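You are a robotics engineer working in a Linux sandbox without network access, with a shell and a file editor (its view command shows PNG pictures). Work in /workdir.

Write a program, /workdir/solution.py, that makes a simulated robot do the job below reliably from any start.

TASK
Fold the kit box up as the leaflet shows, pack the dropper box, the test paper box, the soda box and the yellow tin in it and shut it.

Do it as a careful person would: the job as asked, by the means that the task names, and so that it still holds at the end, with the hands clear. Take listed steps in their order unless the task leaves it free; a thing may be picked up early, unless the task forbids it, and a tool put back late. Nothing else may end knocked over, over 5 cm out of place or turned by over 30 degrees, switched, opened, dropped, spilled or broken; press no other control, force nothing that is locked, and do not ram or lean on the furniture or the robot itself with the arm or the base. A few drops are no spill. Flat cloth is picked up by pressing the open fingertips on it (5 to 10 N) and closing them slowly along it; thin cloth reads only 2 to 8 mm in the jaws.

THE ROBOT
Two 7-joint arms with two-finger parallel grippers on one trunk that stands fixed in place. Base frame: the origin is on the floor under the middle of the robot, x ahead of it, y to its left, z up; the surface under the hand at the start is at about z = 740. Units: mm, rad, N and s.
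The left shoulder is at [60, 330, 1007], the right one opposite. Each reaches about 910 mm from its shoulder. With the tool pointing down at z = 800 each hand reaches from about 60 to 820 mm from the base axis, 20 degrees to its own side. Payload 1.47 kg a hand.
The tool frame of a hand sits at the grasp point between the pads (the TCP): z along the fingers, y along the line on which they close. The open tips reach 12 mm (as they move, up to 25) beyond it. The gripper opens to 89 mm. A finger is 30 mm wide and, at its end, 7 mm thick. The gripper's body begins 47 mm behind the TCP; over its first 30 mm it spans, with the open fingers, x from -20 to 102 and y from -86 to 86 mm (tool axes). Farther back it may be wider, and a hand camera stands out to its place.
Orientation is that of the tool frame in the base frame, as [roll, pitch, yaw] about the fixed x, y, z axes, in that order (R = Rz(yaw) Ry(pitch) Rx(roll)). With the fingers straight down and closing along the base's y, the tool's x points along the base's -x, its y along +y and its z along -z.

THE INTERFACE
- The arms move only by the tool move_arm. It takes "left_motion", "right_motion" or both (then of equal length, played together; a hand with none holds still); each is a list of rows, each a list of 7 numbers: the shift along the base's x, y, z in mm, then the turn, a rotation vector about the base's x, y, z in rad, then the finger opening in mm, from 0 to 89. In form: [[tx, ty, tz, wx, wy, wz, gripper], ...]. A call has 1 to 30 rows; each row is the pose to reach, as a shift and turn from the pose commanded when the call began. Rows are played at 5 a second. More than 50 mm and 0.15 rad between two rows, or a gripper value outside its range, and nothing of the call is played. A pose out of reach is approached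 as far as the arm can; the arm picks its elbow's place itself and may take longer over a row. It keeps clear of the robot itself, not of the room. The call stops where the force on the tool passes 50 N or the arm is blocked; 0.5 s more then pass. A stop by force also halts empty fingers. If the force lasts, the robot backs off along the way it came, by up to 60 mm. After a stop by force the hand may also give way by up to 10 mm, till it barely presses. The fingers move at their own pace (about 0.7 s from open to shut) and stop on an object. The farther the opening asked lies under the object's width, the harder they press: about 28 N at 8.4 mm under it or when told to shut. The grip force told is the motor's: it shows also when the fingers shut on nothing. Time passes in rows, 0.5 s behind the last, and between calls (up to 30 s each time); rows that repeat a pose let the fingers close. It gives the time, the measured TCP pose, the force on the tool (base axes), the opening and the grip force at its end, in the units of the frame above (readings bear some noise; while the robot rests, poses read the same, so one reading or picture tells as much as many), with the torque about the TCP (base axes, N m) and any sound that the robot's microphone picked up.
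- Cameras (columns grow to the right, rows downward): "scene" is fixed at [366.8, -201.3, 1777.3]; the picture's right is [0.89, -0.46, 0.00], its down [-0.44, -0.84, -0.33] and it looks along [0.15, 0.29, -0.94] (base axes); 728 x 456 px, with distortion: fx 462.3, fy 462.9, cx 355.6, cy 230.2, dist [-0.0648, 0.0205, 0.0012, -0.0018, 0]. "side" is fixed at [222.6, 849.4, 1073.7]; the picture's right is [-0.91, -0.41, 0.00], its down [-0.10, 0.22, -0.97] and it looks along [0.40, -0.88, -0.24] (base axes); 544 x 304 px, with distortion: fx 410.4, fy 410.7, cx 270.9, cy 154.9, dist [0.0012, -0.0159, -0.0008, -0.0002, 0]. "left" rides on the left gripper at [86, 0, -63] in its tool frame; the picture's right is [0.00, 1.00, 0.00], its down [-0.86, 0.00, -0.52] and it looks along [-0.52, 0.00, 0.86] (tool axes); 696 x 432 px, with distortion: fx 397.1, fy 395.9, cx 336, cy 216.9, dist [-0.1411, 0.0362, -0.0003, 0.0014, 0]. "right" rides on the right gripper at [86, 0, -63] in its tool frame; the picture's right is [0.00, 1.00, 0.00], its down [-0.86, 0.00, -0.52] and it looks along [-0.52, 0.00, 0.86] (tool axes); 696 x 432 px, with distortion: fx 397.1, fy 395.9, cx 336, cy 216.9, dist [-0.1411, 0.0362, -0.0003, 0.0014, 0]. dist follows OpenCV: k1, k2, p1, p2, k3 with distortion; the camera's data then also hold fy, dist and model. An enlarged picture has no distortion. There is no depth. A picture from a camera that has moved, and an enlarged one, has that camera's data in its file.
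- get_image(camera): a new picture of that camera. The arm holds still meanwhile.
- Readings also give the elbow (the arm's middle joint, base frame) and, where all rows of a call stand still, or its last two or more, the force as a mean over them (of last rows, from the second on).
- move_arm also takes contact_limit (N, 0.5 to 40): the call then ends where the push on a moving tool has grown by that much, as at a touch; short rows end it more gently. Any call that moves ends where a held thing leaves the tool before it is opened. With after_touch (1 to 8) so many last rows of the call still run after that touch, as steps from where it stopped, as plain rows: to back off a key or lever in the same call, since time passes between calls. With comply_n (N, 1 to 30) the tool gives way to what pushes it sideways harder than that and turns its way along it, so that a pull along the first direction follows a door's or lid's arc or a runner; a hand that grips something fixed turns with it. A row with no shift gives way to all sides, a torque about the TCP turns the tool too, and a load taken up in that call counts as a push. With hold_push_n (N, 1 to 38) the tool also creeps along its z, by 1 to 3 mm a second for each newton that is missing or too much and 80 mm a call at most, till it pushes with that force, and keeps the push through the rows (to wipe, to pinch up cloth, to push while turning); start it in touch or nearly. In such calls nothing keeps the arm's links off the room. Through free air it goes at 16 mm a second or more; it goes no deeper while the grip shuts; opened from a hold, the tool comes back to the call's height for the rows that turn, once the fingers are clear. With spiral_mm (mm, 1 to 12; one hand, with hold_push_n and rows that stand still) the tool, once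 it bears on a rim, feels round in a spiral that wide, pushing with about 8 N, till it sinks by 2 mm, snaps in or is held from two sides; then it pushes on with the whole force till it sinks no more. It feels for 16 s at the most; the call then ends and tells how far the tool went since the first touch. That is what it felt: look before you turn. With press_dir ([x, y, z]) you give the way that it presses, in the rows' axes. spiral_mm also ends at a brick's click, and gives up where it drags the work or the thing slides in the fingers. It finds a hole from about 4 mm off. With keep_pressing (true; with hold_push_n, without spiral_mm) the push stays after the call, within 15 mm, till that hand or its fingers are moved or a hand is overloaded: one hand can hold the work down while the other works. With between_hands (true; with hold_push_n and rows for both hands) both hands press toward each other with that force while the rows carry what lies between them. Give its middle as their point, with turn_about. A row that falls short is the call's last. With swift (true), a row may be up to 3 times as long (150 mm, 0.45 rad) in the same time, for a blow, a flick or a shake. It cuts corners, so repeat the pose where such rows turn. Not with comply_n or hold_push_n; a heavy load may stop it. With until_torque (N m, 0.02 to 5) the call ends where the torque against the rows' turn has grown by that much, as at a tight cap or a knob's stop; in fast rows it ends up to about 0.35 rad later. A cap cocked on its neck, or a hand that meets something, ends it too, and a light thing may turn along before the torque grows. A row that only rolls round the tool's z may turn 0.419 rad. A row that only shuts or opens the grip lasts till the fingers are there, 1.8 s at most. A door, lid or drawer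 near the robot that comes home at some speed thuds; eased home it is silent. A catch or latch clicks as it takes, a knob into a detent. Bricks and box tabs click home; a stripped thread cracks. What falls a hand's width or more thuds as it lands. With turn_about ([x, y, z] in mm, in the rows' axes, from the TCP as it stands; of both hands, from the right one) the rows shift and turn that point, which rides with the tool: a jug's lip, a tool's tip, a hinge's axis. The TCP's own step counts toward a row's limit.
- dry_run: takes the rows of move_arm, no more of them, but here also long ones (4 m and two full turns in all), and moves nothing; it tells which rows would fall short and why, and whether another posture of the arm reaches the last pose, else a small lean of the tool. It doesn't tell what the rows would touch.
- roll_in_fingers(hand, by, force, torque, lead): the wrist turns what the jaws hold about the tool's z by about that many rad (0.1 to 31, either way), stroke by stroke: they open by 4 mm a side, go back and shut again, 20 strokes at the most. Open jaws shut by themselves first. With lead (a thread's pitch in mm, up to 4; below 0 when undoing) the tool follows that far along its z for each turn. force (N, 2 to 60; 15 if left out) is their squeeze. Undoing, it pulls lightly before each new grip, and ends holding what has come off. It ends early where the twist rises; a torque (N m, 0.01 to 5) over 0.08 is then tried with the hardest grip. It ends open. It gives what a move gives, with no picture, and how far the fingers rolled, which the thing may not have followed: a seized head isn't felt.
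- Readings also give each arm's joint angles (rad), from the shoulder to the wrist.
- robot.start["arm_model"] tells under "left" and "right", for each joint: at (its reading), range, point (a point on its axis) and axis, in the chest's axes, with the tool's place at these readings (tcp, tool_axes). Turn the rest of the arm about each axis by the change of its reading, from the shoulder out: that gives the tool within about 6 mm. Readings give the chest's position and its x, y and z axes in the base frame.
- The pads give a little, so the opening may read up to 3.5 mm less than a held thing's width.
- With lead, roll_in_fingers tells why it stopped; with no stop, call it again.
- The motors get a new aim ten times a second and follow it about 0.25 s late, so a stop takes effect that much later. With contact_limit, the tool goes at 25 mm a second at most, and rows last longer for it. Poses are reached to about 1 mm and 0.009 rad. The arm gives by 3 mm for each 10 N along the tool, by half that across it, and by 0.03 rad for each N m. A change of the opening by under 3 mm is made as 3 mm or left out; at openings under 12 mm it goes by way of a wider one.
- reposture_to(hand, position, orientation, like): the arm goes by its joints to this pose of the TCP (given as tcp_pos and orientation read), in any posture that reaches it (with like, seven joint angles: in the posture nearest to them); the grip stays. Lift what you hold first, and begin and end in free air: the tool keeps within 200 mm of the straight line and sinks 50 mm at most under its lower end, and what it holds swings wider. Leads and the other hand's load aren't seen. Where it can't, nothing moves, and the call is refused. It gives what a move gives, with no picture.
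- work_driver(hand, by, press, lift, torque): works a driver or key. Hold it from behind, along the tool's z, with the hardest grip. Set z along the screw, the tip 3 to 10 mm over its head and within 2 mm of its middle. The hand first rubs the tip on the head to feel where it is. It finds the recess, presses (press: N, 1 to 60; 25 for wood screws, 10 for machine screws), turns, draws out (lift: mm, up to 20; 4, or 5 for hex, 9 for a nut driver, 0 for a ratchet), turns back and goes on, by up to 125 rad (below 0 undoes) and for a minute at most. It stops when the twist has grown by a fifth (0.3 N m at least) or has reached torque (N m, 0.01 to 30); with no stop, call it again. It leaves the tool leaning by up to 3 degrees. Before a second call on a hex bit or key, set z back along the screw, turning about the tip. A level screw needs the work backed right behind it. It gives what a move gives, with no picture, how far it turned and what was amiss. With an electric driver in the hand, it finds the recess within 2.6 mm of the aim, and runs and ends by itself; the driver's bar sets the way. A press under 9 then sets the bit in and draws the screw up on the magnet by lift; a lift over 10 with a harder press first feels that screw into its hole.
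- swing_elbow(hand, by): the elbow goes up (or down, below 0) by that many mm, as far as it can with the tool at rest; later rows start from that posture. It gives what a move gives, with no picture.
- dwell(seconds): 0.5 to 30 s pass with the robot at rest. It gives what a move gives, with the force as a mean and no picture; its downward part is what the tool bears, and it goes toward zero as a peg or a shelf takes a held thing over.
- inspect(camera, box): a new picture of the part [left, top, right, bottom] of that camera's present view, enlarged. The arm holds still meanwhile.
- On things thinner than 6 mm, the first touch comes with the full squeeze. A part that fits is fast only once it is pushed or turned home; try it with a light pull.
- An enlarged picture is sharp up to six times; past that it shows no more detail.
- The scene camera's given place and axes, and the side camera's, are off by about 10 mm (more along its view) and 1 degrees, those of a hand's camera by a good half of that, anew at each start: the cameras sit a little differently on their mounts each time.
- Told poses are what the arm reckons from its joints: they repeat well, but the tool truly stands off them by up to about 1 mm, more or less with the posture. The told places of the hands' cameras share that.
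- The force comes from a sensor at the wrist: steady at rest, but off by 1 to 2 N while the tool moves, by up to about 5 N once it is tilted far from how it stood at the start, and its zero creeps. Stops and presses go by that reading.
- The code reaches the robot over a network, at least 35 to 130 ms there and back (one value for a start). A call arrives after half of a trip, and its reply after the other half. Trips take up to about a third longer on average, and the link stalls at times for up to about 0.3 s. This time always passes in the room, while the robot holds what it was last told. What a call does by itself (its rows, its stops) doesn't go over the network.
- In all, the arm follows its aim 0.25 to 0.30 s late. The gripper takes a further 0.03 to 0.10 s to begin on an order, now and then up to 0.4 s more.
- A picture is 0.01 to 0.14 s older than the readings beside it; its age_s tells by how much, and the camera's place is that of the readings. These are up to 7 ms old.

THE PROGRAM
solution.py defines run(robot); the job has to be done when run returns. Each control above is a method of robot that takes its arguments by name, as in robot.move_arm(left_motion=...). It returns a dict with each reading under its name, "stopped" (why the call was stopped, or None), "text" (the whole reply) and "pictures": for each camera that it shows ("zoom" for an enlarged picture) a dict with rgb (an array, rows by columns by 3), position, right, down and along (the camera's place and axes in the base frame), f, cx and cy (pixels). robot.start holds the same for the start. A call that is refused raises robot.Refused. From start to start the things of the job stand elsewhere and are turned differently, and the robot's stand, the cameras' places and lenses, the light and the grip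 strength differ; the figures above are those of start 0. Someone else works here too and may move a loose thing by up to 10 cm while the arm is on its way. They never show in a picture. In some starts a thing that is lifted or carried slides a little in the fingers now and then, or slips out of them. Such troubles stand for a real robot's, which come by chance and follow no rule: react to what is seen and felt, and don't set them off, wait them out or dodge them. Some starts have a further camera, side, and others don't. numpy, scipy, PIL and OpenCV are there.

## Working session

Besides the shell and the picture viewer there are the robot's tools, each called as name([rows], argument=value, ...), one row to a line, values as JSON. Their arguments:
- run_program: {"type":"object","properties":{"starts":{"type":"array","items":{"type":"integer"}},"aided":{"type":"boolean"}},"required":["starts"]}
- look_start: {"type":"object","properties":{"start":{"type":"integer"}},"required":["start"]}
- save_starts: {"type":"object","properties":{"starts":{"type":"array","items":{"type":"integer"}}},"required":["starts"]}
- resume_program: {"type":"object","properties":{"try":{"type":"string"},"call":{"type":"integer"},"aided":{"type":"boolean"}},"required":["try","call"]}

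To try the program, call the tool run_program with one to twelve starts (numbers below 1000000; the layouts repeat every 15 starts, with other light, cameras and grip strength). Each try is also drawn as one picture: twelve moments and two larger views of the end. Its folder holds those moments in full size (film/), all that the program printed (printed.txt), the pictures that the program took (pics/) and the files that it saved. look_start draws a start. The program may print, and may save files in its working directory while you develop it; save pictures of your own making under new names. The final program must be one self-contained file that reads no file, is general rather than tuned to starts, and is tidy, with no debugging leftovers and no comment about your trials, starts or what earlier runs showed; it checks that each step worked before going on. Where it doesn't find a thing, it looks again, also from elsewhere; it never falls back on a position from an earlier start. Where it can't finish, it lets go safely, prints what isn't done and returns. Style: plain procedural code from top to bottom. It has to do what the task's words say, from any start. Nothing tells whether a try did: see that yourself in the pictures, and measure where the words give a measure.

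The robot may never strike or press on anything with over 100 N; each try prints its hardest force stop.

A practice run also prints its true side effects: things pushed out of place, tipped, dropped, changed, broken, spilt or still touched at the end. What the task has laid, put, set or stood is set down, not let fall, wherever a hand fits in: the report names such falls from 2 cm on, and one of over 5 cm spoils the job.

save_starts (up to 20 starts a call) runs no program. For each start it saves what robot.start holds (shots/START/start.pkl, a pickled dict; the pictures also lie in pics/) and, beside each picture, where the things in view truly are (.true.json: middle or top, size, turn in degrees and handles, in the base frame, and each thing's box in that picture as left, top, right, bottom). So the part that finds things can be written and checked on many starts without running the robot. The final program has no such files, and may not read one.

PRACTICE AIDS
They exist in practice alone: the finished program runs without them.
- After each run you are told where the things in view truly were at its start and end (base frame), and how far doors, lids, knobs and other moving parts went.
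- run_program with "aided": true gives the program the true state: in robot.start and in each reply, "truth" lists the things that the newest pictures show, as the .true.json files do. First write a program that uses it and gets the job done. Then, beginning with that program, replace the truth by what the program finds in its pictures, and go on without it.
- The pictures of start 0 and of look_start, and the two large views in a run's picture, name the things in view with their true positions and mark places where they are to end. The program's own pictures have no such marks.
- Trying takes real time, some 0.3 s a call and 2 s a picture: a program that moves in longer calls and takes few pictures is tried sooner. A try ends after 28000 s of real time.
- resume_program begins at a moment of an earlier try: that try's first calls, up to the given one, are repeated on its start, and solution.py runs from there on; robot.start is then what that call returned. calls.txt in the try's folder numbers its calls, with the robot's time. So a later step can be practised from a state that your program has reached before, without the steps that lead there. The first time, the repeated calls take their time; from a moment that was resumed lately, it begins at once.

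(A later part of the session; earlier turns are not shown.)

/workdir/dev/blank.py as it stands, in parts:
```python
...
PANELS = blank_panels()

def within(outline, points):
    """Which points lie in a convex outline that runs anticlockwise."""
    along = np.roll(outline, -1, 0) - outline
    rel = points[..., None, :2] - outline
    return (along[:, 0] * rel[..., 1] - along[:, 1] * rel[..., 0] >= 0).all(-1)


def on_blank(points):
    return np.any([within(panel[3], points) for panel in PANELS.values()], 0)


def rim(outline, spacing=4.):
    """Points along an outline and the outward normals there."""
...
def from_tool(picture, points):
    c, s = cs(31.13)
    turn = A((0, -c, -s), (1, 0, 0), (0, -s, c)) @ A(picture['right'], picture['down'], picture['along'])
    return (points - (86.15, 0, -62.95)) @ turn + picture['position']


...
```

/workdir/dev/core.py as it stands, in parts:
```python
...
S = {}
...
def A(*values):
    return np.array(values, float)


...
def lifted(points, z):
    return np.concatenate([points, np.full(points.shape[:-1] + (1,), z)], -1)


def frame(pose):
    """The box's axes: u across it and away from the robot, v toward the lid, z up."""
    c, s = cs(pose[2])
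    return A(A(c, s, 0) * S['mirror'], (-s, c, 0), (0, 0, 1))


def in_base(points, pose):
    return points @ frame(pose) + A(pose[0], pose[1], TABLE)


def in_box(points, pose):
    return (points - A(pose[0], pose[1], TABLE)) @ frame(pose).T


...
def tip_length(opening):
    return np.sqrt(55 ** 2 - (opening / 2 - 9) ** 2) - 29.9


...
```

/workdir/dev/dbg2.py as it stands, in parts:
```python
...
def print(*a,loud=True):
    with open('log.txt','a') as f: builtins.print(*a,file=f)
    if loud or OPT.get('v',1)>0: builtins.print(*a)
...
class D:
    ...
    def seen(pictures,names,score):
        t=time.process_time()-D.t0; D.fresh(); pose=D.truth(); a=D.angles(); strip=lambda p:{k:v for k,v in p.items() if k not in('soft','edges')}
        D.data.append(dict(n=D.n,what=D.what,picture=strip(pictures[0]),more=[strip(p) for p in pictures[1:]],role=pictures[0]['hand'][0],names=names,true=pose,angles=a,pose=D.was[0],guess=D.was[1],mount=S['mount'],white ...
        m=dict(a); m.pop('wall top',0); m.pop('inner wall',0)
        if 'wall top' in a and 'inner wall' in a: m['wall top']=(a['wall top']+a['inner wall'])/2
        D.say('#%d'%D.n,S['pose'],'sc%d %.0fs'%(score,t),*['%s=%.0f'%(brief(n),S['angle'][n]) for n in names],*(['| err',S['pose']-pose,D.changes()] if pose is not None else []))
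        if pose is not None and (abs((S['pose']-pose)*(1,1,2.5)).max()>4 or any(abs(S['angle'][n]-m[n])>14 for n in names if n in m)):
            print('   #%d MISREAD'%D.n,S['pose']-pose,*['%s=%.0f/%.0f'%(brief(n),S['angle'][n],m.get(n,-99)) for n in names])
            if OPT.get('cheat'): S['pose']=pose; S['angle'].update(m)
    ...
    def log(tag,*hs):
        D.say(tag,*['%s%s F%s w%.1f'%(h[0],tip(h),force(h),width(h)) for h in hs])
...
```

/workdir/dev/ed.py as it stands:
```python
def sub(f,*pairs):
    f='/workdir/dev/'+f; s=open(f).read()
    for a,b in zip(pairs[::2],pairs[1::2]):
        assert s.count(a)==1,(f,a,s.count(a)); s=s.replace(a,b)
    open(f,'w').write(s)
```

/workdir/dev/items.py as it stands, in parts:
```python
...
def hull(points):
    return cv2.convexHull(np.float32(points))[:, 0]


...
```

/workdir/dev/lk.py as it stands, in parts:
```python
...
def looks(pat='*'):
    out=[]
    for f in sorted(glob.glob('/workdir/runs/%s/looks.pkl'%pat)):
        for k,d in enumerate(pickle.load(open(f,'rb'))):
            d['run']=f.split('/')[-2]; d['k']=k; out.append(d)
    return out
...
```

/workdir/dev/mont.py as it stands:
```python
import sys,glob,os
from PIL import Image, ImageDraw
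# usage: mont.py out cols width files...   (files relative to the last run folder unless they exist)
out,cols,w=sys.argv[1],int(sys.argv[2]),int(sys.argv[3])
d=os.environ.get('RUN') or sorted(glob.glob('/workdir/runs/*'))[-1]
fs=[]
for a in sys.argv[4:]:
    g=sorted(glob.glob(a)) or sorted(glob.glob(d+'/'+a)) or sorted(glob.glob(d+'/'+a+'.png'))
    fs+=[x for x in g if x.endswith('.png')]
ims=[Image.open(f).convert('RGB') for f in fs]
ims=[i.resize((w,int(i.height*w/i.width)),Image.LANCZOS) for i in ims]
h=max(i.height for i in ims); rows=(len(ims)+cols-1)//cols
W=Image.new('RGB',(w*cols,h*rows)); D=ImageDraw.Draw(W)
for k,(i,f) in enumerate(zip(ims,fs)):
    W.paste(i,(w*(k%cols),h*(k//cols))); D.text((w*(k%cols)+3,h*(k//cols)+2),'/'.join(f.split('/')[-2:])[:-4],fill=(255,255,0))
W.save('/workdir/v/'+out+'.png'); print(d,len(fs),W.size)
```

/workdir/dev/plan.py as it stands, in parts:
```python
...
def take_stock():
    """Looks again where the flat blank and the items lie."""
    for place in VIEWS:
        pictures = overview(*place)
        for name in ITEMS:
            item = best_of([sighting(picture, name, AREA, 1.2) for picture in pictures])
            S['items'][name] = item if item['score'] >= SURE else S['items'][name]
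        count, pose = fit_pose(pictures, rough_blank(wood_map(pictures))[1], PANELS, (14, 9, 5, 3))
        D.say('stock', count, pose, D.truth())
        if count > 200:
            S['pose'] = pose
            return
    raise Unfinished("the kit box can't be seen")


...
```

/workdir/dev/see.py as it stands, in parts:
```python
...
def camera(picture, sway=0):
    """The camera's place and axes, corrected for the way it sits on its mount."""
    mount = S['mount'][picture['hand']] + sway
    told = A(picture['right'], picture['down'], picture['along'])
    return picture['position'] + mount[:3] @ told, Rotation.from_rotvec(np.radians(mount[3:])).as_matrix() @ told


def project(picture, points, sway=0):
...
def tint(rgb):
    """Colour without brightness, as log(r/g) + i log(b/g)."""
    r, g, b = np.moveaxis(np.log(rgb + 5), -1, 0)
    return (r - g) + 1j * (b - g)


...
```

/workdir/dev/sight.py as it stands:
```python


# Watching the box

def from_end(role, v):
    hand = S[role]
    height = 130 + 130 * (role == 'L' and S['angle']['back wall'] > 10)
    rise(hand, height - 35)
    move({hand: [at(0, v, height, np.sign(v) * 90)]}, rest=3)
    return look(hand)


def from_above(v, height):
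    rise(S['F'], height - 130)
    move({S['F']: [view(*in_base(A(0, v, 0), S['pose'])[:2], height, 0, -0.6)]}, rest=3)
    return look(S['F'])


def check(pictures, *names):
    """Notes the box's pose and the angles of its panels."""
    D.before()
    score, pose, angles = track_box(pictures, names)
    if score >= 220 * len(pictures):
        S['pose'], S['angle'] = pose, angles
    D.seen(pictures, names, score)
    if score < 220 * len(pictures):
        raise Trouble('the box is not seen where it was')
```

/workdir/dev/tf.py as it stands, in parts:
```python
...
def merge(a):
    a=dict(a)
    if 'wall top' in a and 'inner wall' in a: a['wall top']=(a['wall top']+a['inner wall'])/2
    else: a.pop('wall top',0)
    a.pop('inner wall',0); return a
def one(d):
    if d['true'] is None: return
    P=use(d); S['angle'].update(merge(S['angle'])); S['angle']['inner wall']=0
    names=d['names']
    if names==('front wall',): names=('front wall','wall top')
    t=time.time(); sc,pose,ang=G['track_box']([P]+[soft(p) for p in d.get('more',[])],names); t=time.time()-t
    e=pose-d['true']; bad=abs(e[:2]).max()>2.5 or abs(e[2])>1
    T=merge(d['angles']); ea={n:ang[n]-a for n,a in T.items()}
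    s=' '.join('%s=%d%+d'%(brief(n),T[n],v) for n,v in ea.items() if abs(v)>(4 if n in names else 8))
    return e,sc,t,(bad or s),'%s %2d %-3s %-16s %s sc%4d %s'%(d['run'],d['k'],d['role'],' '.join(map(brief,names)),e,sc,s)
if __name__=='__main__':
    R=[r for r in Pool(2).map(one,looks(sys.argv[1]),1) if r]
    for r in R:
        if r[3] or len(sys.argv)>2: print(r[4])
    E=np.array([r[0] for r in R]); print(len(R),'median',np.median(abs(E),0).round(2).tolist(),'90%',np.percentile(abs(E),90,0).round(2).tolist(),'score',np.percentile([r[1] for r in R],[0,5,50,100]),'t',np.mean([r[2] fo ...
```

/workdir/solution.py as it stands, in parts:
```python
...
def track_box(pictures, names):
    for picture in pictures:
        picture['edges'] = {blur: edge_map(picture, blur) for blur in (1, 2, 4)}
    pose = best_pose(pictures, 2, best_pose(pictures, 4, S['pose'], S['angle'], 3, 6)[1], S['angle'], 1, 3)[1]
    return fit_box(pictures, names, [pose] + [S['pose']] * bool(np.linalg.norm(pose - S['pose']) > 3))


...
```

View /workdir/v/out.png

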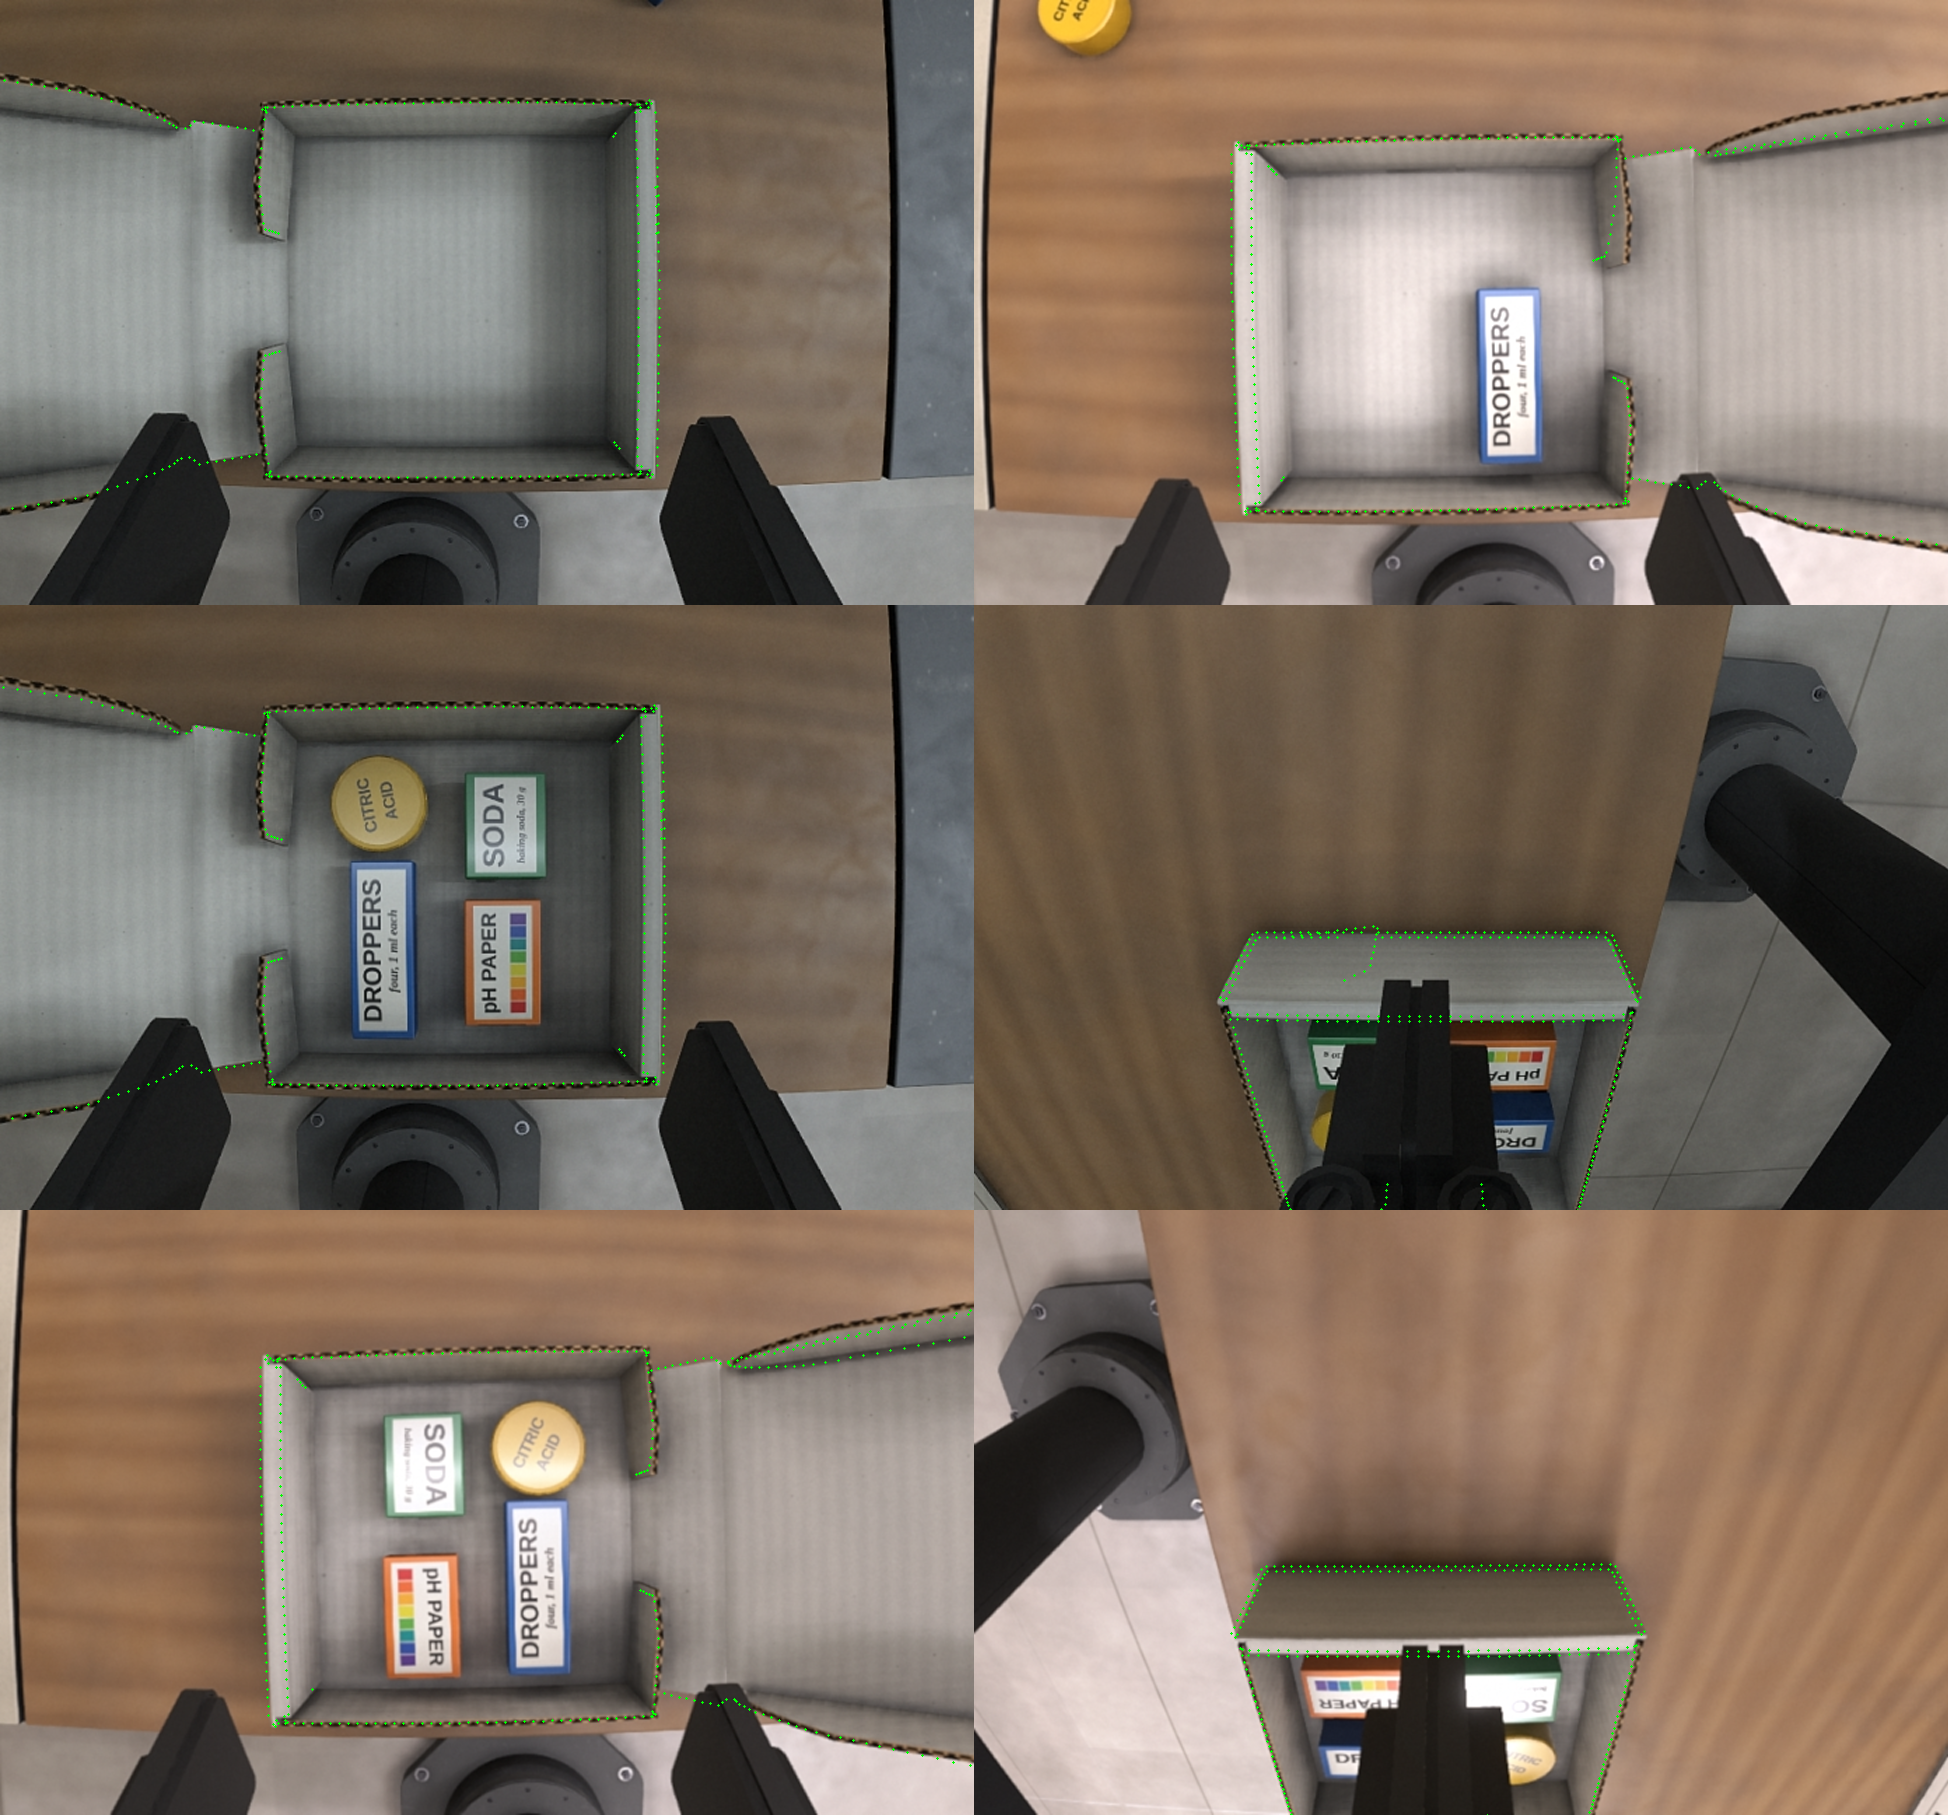

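```bash
kill -- -$(cat /tmp/bash_jobs.1000/05d92c3c9662/pid) 2>/dev/null; cd /workdir/dev; cat > model.py <<'EOF'


# The half-folded box in pictures

RANGES = {'front wall': range(0, 96, 4), 'wall top': range(0, 96, 6), 'back wall': range(0, 92, 2), 'lid': range(0, 100, 2)}
LOCKED = dict.fromkeys(['front wall', 'wall top', ('side', 1), ('side', -1), ('front ear', 1), ('front ear', -1)], 89.5)


def face_rim(name):
    """A panel's rim, taken out to the round of its creases."""
    points, normals = rim(PANELS[name][3])
    return points + 1.2 * normals * on_blank(points + 0.3 * normals)[:, None], normals


FACES = {name: face_rim(name) for name in PANELS}


def placed(angles):
    """The turn and shift that take each panel from the flat blank to the box. The wall top's two creases count as alike."""
    places = {None: (np.eye(3), np.zeros(3))}
    for name, (parent, hinge, d, _) in PANELS.items():
        turn, shift = places[parent]
        fold = cv2.Rodrigues(A(d[1], -d[0], 0) * np.radians(angles[parent if name == 'inner wall' else name]))[0]
        places[name] = turn @ fold, turn @ (hinge - fold @ hinge) + shift
    return places


def borne_by(names):
    """The named panels and all that hang on them."""
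    names = list(names)
    for name, panel in PANELS.items():
        names += [name] * (panel[0] in names and name not in names)
    return names


def contour(eye, angles, names):
    """The rim points of the named panels' faces that can be seen from an eye, and the rim's way at each."""
    places, parts = placed(angles), []
    for name in names:
        (points, normals), (turn, shift) = FACES[name], places[name]
        facing = np.sign((eye - shift) @ turn[:, 2] - 1.5)
        parts.append((lifted(points, 1.5 + 1.5 * facing) @ turn.T + shift, normals @ turn.T[:2],
                      normals[:, ::-1] * (-facing, facing) @ turn.T[:2], np.full(len(points), list(PANELS).index(name))))
    points, normals, tangents, owner = (np.concatenate(part) for part in zip(*parts))
    clear = np.ones(len(points), bool)
    for k, name in enumerate(PANELS):
        turn, shift = places[name]
        start, ray = (eye - shift) @ turn, (points + 2 * normals - eye) @ turn
        reach = (1.5 - start[2]) / (ray[:, 2] + 1e-9)
        near = clear & (reach > 0) & (reach < 1.04) & (owner != k)
        clear[near] = ~within(PANELS[name][3], start + ray[near] * reach[near, None], 1.5)
    return points[clear], tangents[clear]


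def edge_map(picture, blur):
    """Which way the picture turns toward the card's colour, strong and faint edges alike; nothing on the fingers."""
    colour = tint(picture['soft'])
    card = cv2.GaussianBlur(np.float32(0.3 * np.log(picture['soft'][..., 1] + 12) - colour.real + colour.imag), (0, 0), blur)
    slope = np.dstack(np.gradient(card)[::-1])
    slope /= cv2.dilate(np.linalg.norm(slope, axis=2), np.ones((4 * blur + 1,) * 2))[..., None] + 0.04 / blur
    for s in (1, -1):
        corners = A(*[(x, s * (picture['opening'] / 2 + y), tip_length(picture['opening']) + z) for x in (17, -17)
                      for y, z in ((-2, 2), (8, 2), (14, -27), (-2, -60), (34, -60))])
        cv2.fillConvexPoly(slope, np.int32(hull(project(picture, from_tool(picture, corners)))), 0)
    return slope


def agreement(pictures, blur, poses, angles, names=PANELS):
    """For each of some near poses, how many pixels of the named panels' rims run along edges in the pictures."""
    total = np.zeros(len(poses))
    for picture in pictures:
        if blur not in picture:
            picture[blur] = edge_map(picture, blur)
        points, tangents = contour(in_box(camera(picture)[0], np.mean(poses, 0)), angles, names)
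        if len(points):
            pixels, ahead = (project(picture, A(*[in_base(p, pose) for pose in poses])) for p in (points, points + 4 * tangents))
            found = cv2.remap(picture[blur], np.float32(np.clip(pixels, -9, 9999)), None, cv2.INTER_LINEAR)
            along = np.clip(ahead - pixels, -20, 20) * S['mirror']
            total += (found[..., 0] * along[..., 1] - found[..., 1] * along[..., 0]).sum(1)
    return total


def best_pose(pictures, blur, pose, angles, step, count):
    """The score of the best pose on a grid round a pose, and that pose. Poses near the last known one are preferred."""
    steps = np.stack(np.meshgrid(*[np.arange(-count, count + 1)] * 3), -1).reshape(-1, 3)
    poses = pose + steps * A(step, step, step / 2.5)
    scores = agreement(pictures, blur, poses, angles) - 3 * np.linalg.norm((poses - S['pose']) * (1, 1, 2.5), axis=1)
    return scores.max(), poses[scores.argmax()]


def best_angles(pictures, blur, pose, angles, ranges):
    """The angles with the best of the given values for some panels. Values near the expected ones are preferred."""
    def score(trial):
        change = sum(abs(trial[name] - S['angle'][name]) for name in ranges)
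        return agreement(pictures, blur, [pose], trial, borne_by(ranges))[0] - 0.4 * change
    return max(({**angles, **dict(zip(ranges, values))} for values in product(*ranges.values())), key=score)


def fit_angles(pictures, names, pose):
    """Seeks the named panels' angles anew, trims those of the other raised panels and then the pose."""
    ranges = {name: [S['angle'][name], *RANGES.get(name, range(-8, 130, 2))] for name in names}
    angles = best_angles(pictures, 4 if set(names) & set(RANGES) else 2, pose, S['angle'], ranges) if names else S['angle']
    loose = [name for name in PANELS if angles[name] > 10 and name not in names and not (S['locked'] and name in LOCKED)]
    for blur, trimmed in ((2, [*names, *loose]), (1, names), (1, names)):
        for name in trimmed:
            step = blur / (2 if name in ('back wall', 'lid') else 1)
            angles = best_angles(pictures, blur, pose, angles, {name: angles[name] + step * np.arange(-5, 6)})
        score, pose = best_pose(pictures, blur, pose, angles, 0.4 * blur, 2)
    return score, pose, angles


def fit_box(pictures, names):
    pose = best_pose(pictures, 2, best_pose(pictures, 4, S['pose'], S['angle'], 3, 5)[1], S['angle'], 1, 3)[1]
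    starts = [pose] + [S['pose']] * bool(np.linalg.norm(pose - S['pose']) > 3)
    return max((fit_angles(pictures, names, start) for start in starts), key=lambda fit: fit[0])
EOF
python3 - <<'EOF'
from ed import sub
sub('blank.py','''def within(outline, points):
    """Which points lie in a convex outline that runs anticlockwise."""
    along = np.roll(outline, -1, 0) - outline
    rel = points[..., None, :2] - outline
    return (along[:, 0] * rel[..., 1] - along[:, 1] * rel[..., 0] >= 0).all(-1)
''','''def within(outline, points, margin=0):
    """Which points lie in a convex outline that runs anticlockwise."""
    outward = (outline[np.arange(len(outline)) - 1] - outline)[:, ::-1] * (-1, 1)
    return (points[..., :2] @ outward.T <= (outline * outward).sum(1) + margin * np.hypot(*outward.T)).all(-1)
''')
sub('sight.py',"track_box(pictures, names)","fit_box(pictures, names)","""        S['pose'], S['angle'] = pose, angles
""","""        S['pose'] = pose
        S['angle'].update({name: angles[name] for name in names})
""")
sub('dbg2.py',"if k not in('soft','edges')","if k not in('soft',1,2,4,8)")
sub('tf.py',"G['track_box']","G['fit_box']",
"    names=d['names']\n","""    names=d['names']; T=merge(d['angles'])
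    if 'more' in d:
        for n in S['angle']:
            if n not in names and n in d['lastT']: S['angle'][n]=d['lastT'][n]
        if S['locked']: S['angle'].update(LOCKED)
    if 'lid' in names: return
""","if abs(v)>(4 if n in names else 8))","if abs(v)>5 and n in names)",
"    R=[r for r in Pool(2).map(one,looks(sys.argv[1]),1) if r]\n","""    L=looks(sys.argv[1]); last={}
    for d in L:
        if d['k']==0: last={}
        last.update(merge(d['angles'])); d['lastT']=dict(last)
    if os.environ.get('SEL'): L=[d for d in L if eval(os.environ['SEL'])]
    R=[r for r in Pool(2).map(one,L,1) if r]
""")
EOF
time SEL="'pack' in d['what'] or 'front wall' in d['what'] or 'back wall' in d['what']" timeout 550 python3 tf.py '040*'
```

```text
040_start1 16 r   front w wall to  [ 0.1 -0.  -0.2] sc 974 wall to=16-10
040_start1 18 r   front w wall to  [ 0.   0.4 -0.1] sc1499 wall to=89+5
040_start1 29 l   back wa          [-0.5 -2.6 -0.4] sc 597 
040_start12 18 r   front w wall to  [-4.1  1.8 -0. ] sc 981 wall to=16-7
040_start12 20 r   front w wall to  [-3.6 -0.6 -0.2] sc1322 wall to=89+5
040_start12 30 l                    [-1.2 -2.7 -0.1] sc 602 
040_start12 32 l   back wa          [-0.8 -3.6 -0. ] sc 311 
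040_start13 17 l   front w wall to  [-0.9 -0.1  0.3] sc 947 wall to=16-10
040_start13 18 l   front w wall to  [ 0.2 -0.1  0.2] sc 844 wall to=16-10
040_start13 19 l   front w wall to  [-0.6 -2.3  0.3] sc 990 wall to=89-12
040_start13 31 r   back wa          [0.4 3.4 0.2] sc 465 
040_start2 19 l   front w wall to  [ 0.2 -1.1  0. ] sc1053 wall to=89+5
040_start2 37 l                    [-0.6 -2.7  0.2] sc 706 
040_start2 38 l                    [-0.6 -2.6  0.2] sc 710 
040_start3 18 r   front w wall to  [-0.1 -0.2  0.2] sc1499 wall to=89+6
040_start4 17 l   front w wall to  [-0.2  1.5  0.1] sc1057 wall to=16-10
040_start4 18 l   front w wall to  [-0.2  1.6  0.1] sc1041 wall to=16-10
040_start4 19 l   front w wall to  [-0.4  0.6  0.1] sc1075 wall to=89-13
040_start7 19 l   front w wall to  [ 1.1 -2.1 -0. ] sc 989 wall to=89-12
040_start9 16 r   front w wall to  [ 0.1 -0.4  0.1] sc1202 wall to=16-10
040_start9 18 r   front w wall to  [ 0.  -0.7 -0.2] sc1517 wall to=89+6
130 median [0.31, 1.48, 0.15] 90% [0.9, 2.28, 0.27] score [ 277.4  492.1  776.2 1517.4] t 5.118710714120131 27.142576932907104
real	5m42.447s
user	9m5.837s
sys	1m45.218s
```

```bash
cd /workdir/dev; python3 - <<'EOF'
from ed import sub
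sub('tf.py',"    return e,sc,t,","    kind=('top' if 'pack' in d['what'] else 'two' if d.get('more') else 'F' if (P['hand']=='right')==(S['mirror']>0) else 'L')+' '+d['what'].split()[-1]+(' up' if T.get('back wall',0)>10 else '')\n    return np.r_[frame(pose)[:2,:2]@e[:2],e[2]],sc,t,","sc,s)\n","sc,s),kind\n",
"    E=np.array(","""    for k in sorted({r[5] for r in R}):
        E=np.array([r[0] for r in R if r[5]==k]); print('%-14s'%k,len(E),'mean',E.mean(0),'sd',E.std(0),'min score',int(min(r[1] for r in R if r[5]==k)))
    E=np.array(""")
EOF
export MALLOC_TRIM_THRESHOLD_=1000000000 MALLOC_MMAP_THRESHOLD_=1000000000; time SEL="d['k']%3==0 and d['run'][-2:] not in ('12',)" timeout 550 python3 tf.py '040*' | grep -v "^040"
```

```text
F ear          11 mean [ 0.2  0.6 -0.1] sd [0.7 0.4 0.2] min score 461
F side         14 mean [ 0.2  0.3 -0. ] sd [0.7 0.3 0.2] min score 375
L ear          14 mean [ 0.5  0.3 -0.1] sd [0.6 1.2 0.1] min score 430
L flap         5 mean [-0.3  0.3  0. ] sd [0.6 1.2 0.2] min score 525
L lid          7 mean [ 0.3 -0.9  0. ] sd [0.5 1.  0.2] min score 402
L wall         6 mean [ 0.1 -1.4  0. ] sd [0.9 0.5 0.2] min score 470
L wall up      1 mean [-1.3 -0.5 -0.6] sd [0. 0. 0.] min score 332
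L wing         14 mean [-0.3  1.2 -0. ] sd [0.8 0.8 0.2] min score 461
top box up     14 mean [-0.2  1.9  0.1] sd [0.3 0.3 0.2] min score 660
top tin up     5 mean [-0.   1.6 -0. ] sd [0.4 0.3 0.2] min score 654
two wall       10 mean [-0.   0.2  0. ] sd [0.4 0.9 0.2] min score 844
101 median [0.34, 0.91, 0.15] 90% [1.2, 2.0, 0.3] score [ 332.7  430.7  598.3 1517.4] t 2.91160783673277 16.77143883705139
real	2m32.575s
user	4m31.658s
sys	0m18.926s
```

```bash
cd /workdir/dev; python3 - <<'EOF'
from ed import sub
sub('model.py','''

def face_rim(name):
    """A panel's rim, taken out to the round of its creases."""
    points, normals = rim(PANELS[name][3])
    return points + 1.2 * normals * on_blank(points + 0.3 * normals)[:, None], normals


FACES = {name: face_rim(name) for name in PANELS}
''','''FACES = {name: rim(panel[3]) for name, panel in PANELS.items()}
''')
EOF
export MALLOC_TRIM_THRESHOLD_=1000000000 MALLOC_MMAP_THRESHOLD_=1000000000; time SEL="d['k']%3==0 and d['run'][-2:] not in ('12',) and ('wall' in d['what'] or 'pack' in d['what'] or 'wing' in d['what'] or 'shut' in d['what'])" timeout 550 python3 tf.py '040*'; python3 mont.py out 3 600 ../runs/040_start3/pics/4[4-9][0-9]_left.png | tail -1; ls ../runs/040_start3/pics/4[3-9][0-9]_*.png | tr '\n' ' ' | sed 's/..\/runs\/040_start3\/pics\///g'
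```

```text
040_start1 18 r   front w wall to  [ 0.  -0.  -0.1] sc1118 wall to=89-8
040_start13 18 l   front w wall to  [0.2 1.7 0.2] sc 903 wall to=16-10
040_start9 24 l   wing-            [-1.9  2.7 -0.4] sc 472 
L lid          7 mean [ 0.4 -0.7 -0. ] sd [0.4 1.  0.2] min score 394
L wall         6 mean [ 0.3 -0.9  0.1] sd [0.8 0.4 0.2] min score 482
L wall up      1 mean [-1.3 -0.5 -0.6] sd [0. 0. 0.] min score 327
L wing         14 mean [-0.3  1.2 -0. ] sd [0.8 0.8 0.2] min score 465
top box up     14 mean [-0.2  0.9  0.1] sd [0.3 0.2 0.1] min score 727
top tin up     5 mean [-0.   0.6  0. ] sd [0.4 0.4 0.1] min score 716
two wall       10 mean [ 0.1 -0.1  0. ] sd [0.4 0.8 0.2] min score 847
57 median [0.3, 0.83, 0.12] 90% [0.96, 1.62, 0.31] score [ 327.5  463.5  727.1 1298.6] t 2.6472188255243134 16.182361841201782
/workdir/runs/040_start9 5 (1800, 744)
437_right.png 438_scene.png 439_side.png 441_right.png 442_scene.png 443_side.png 447_left.png 460_right.png 461_scene.png 462_side.png 466_left.png 469_left.png 472_left.png 473_right.png 474_zoom.png 475_zoom.png 476_zoom.png 477_zoom.png 478_zoom.png 479_zoom.png 480_zoom.png 481_zoom.png 482_zoom.png 483_zoom.png 484_zoom.png 485_zoom.png 486_zoom.png 487_zoom.png 488_zoom.png 489_zoom.png 490_zoom.png 491_zoom.png 493_left.png 494_right.png 495_zoom.png 496_zoom.png 497_zoom.png 498_zoom.png 499_zoom.png 
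real	1m21.621s
user	2m17.899s
sys	0m14.011s
```

```bash
cd /workdir/dev; wc -l *.py
```

```text
   134 blank.py
    17 build.py
   184 core.py
    69 dbg.py
   106 dbg2.py
    28 e1.py
    41 e2.py
    29 e3.py
    17 e4.py
     5 ed.py
   266 fold.py
   263 fold_028.py
     3 geo.py
    14 gm.py
    62 items.py
    40 kin.py
    15 lay.py
   110 lib0.py
    13 lk.py
    64 mock.py
   107 model.py
    16 mont.py
    25 off.py
    29 ov.py
    20 ov2.py
   158 pick.py
   143 plan.py
    24 rect.py
    22 res.py
    20 res2.py
    34 s1.py
    98 see.py
   156 shut.py
    28 sight.py
    13 t1.py
    13 t2.py
    23 t3.py
    20 t4.py
    40 t5.py
    25 t6.py
    21 t7.py
     5 t8.py
     8 t9.py
    39 tf.py
    25 top.py
    27 x1.py
    33 x2.py
    13 x3.py
  2665 total
```

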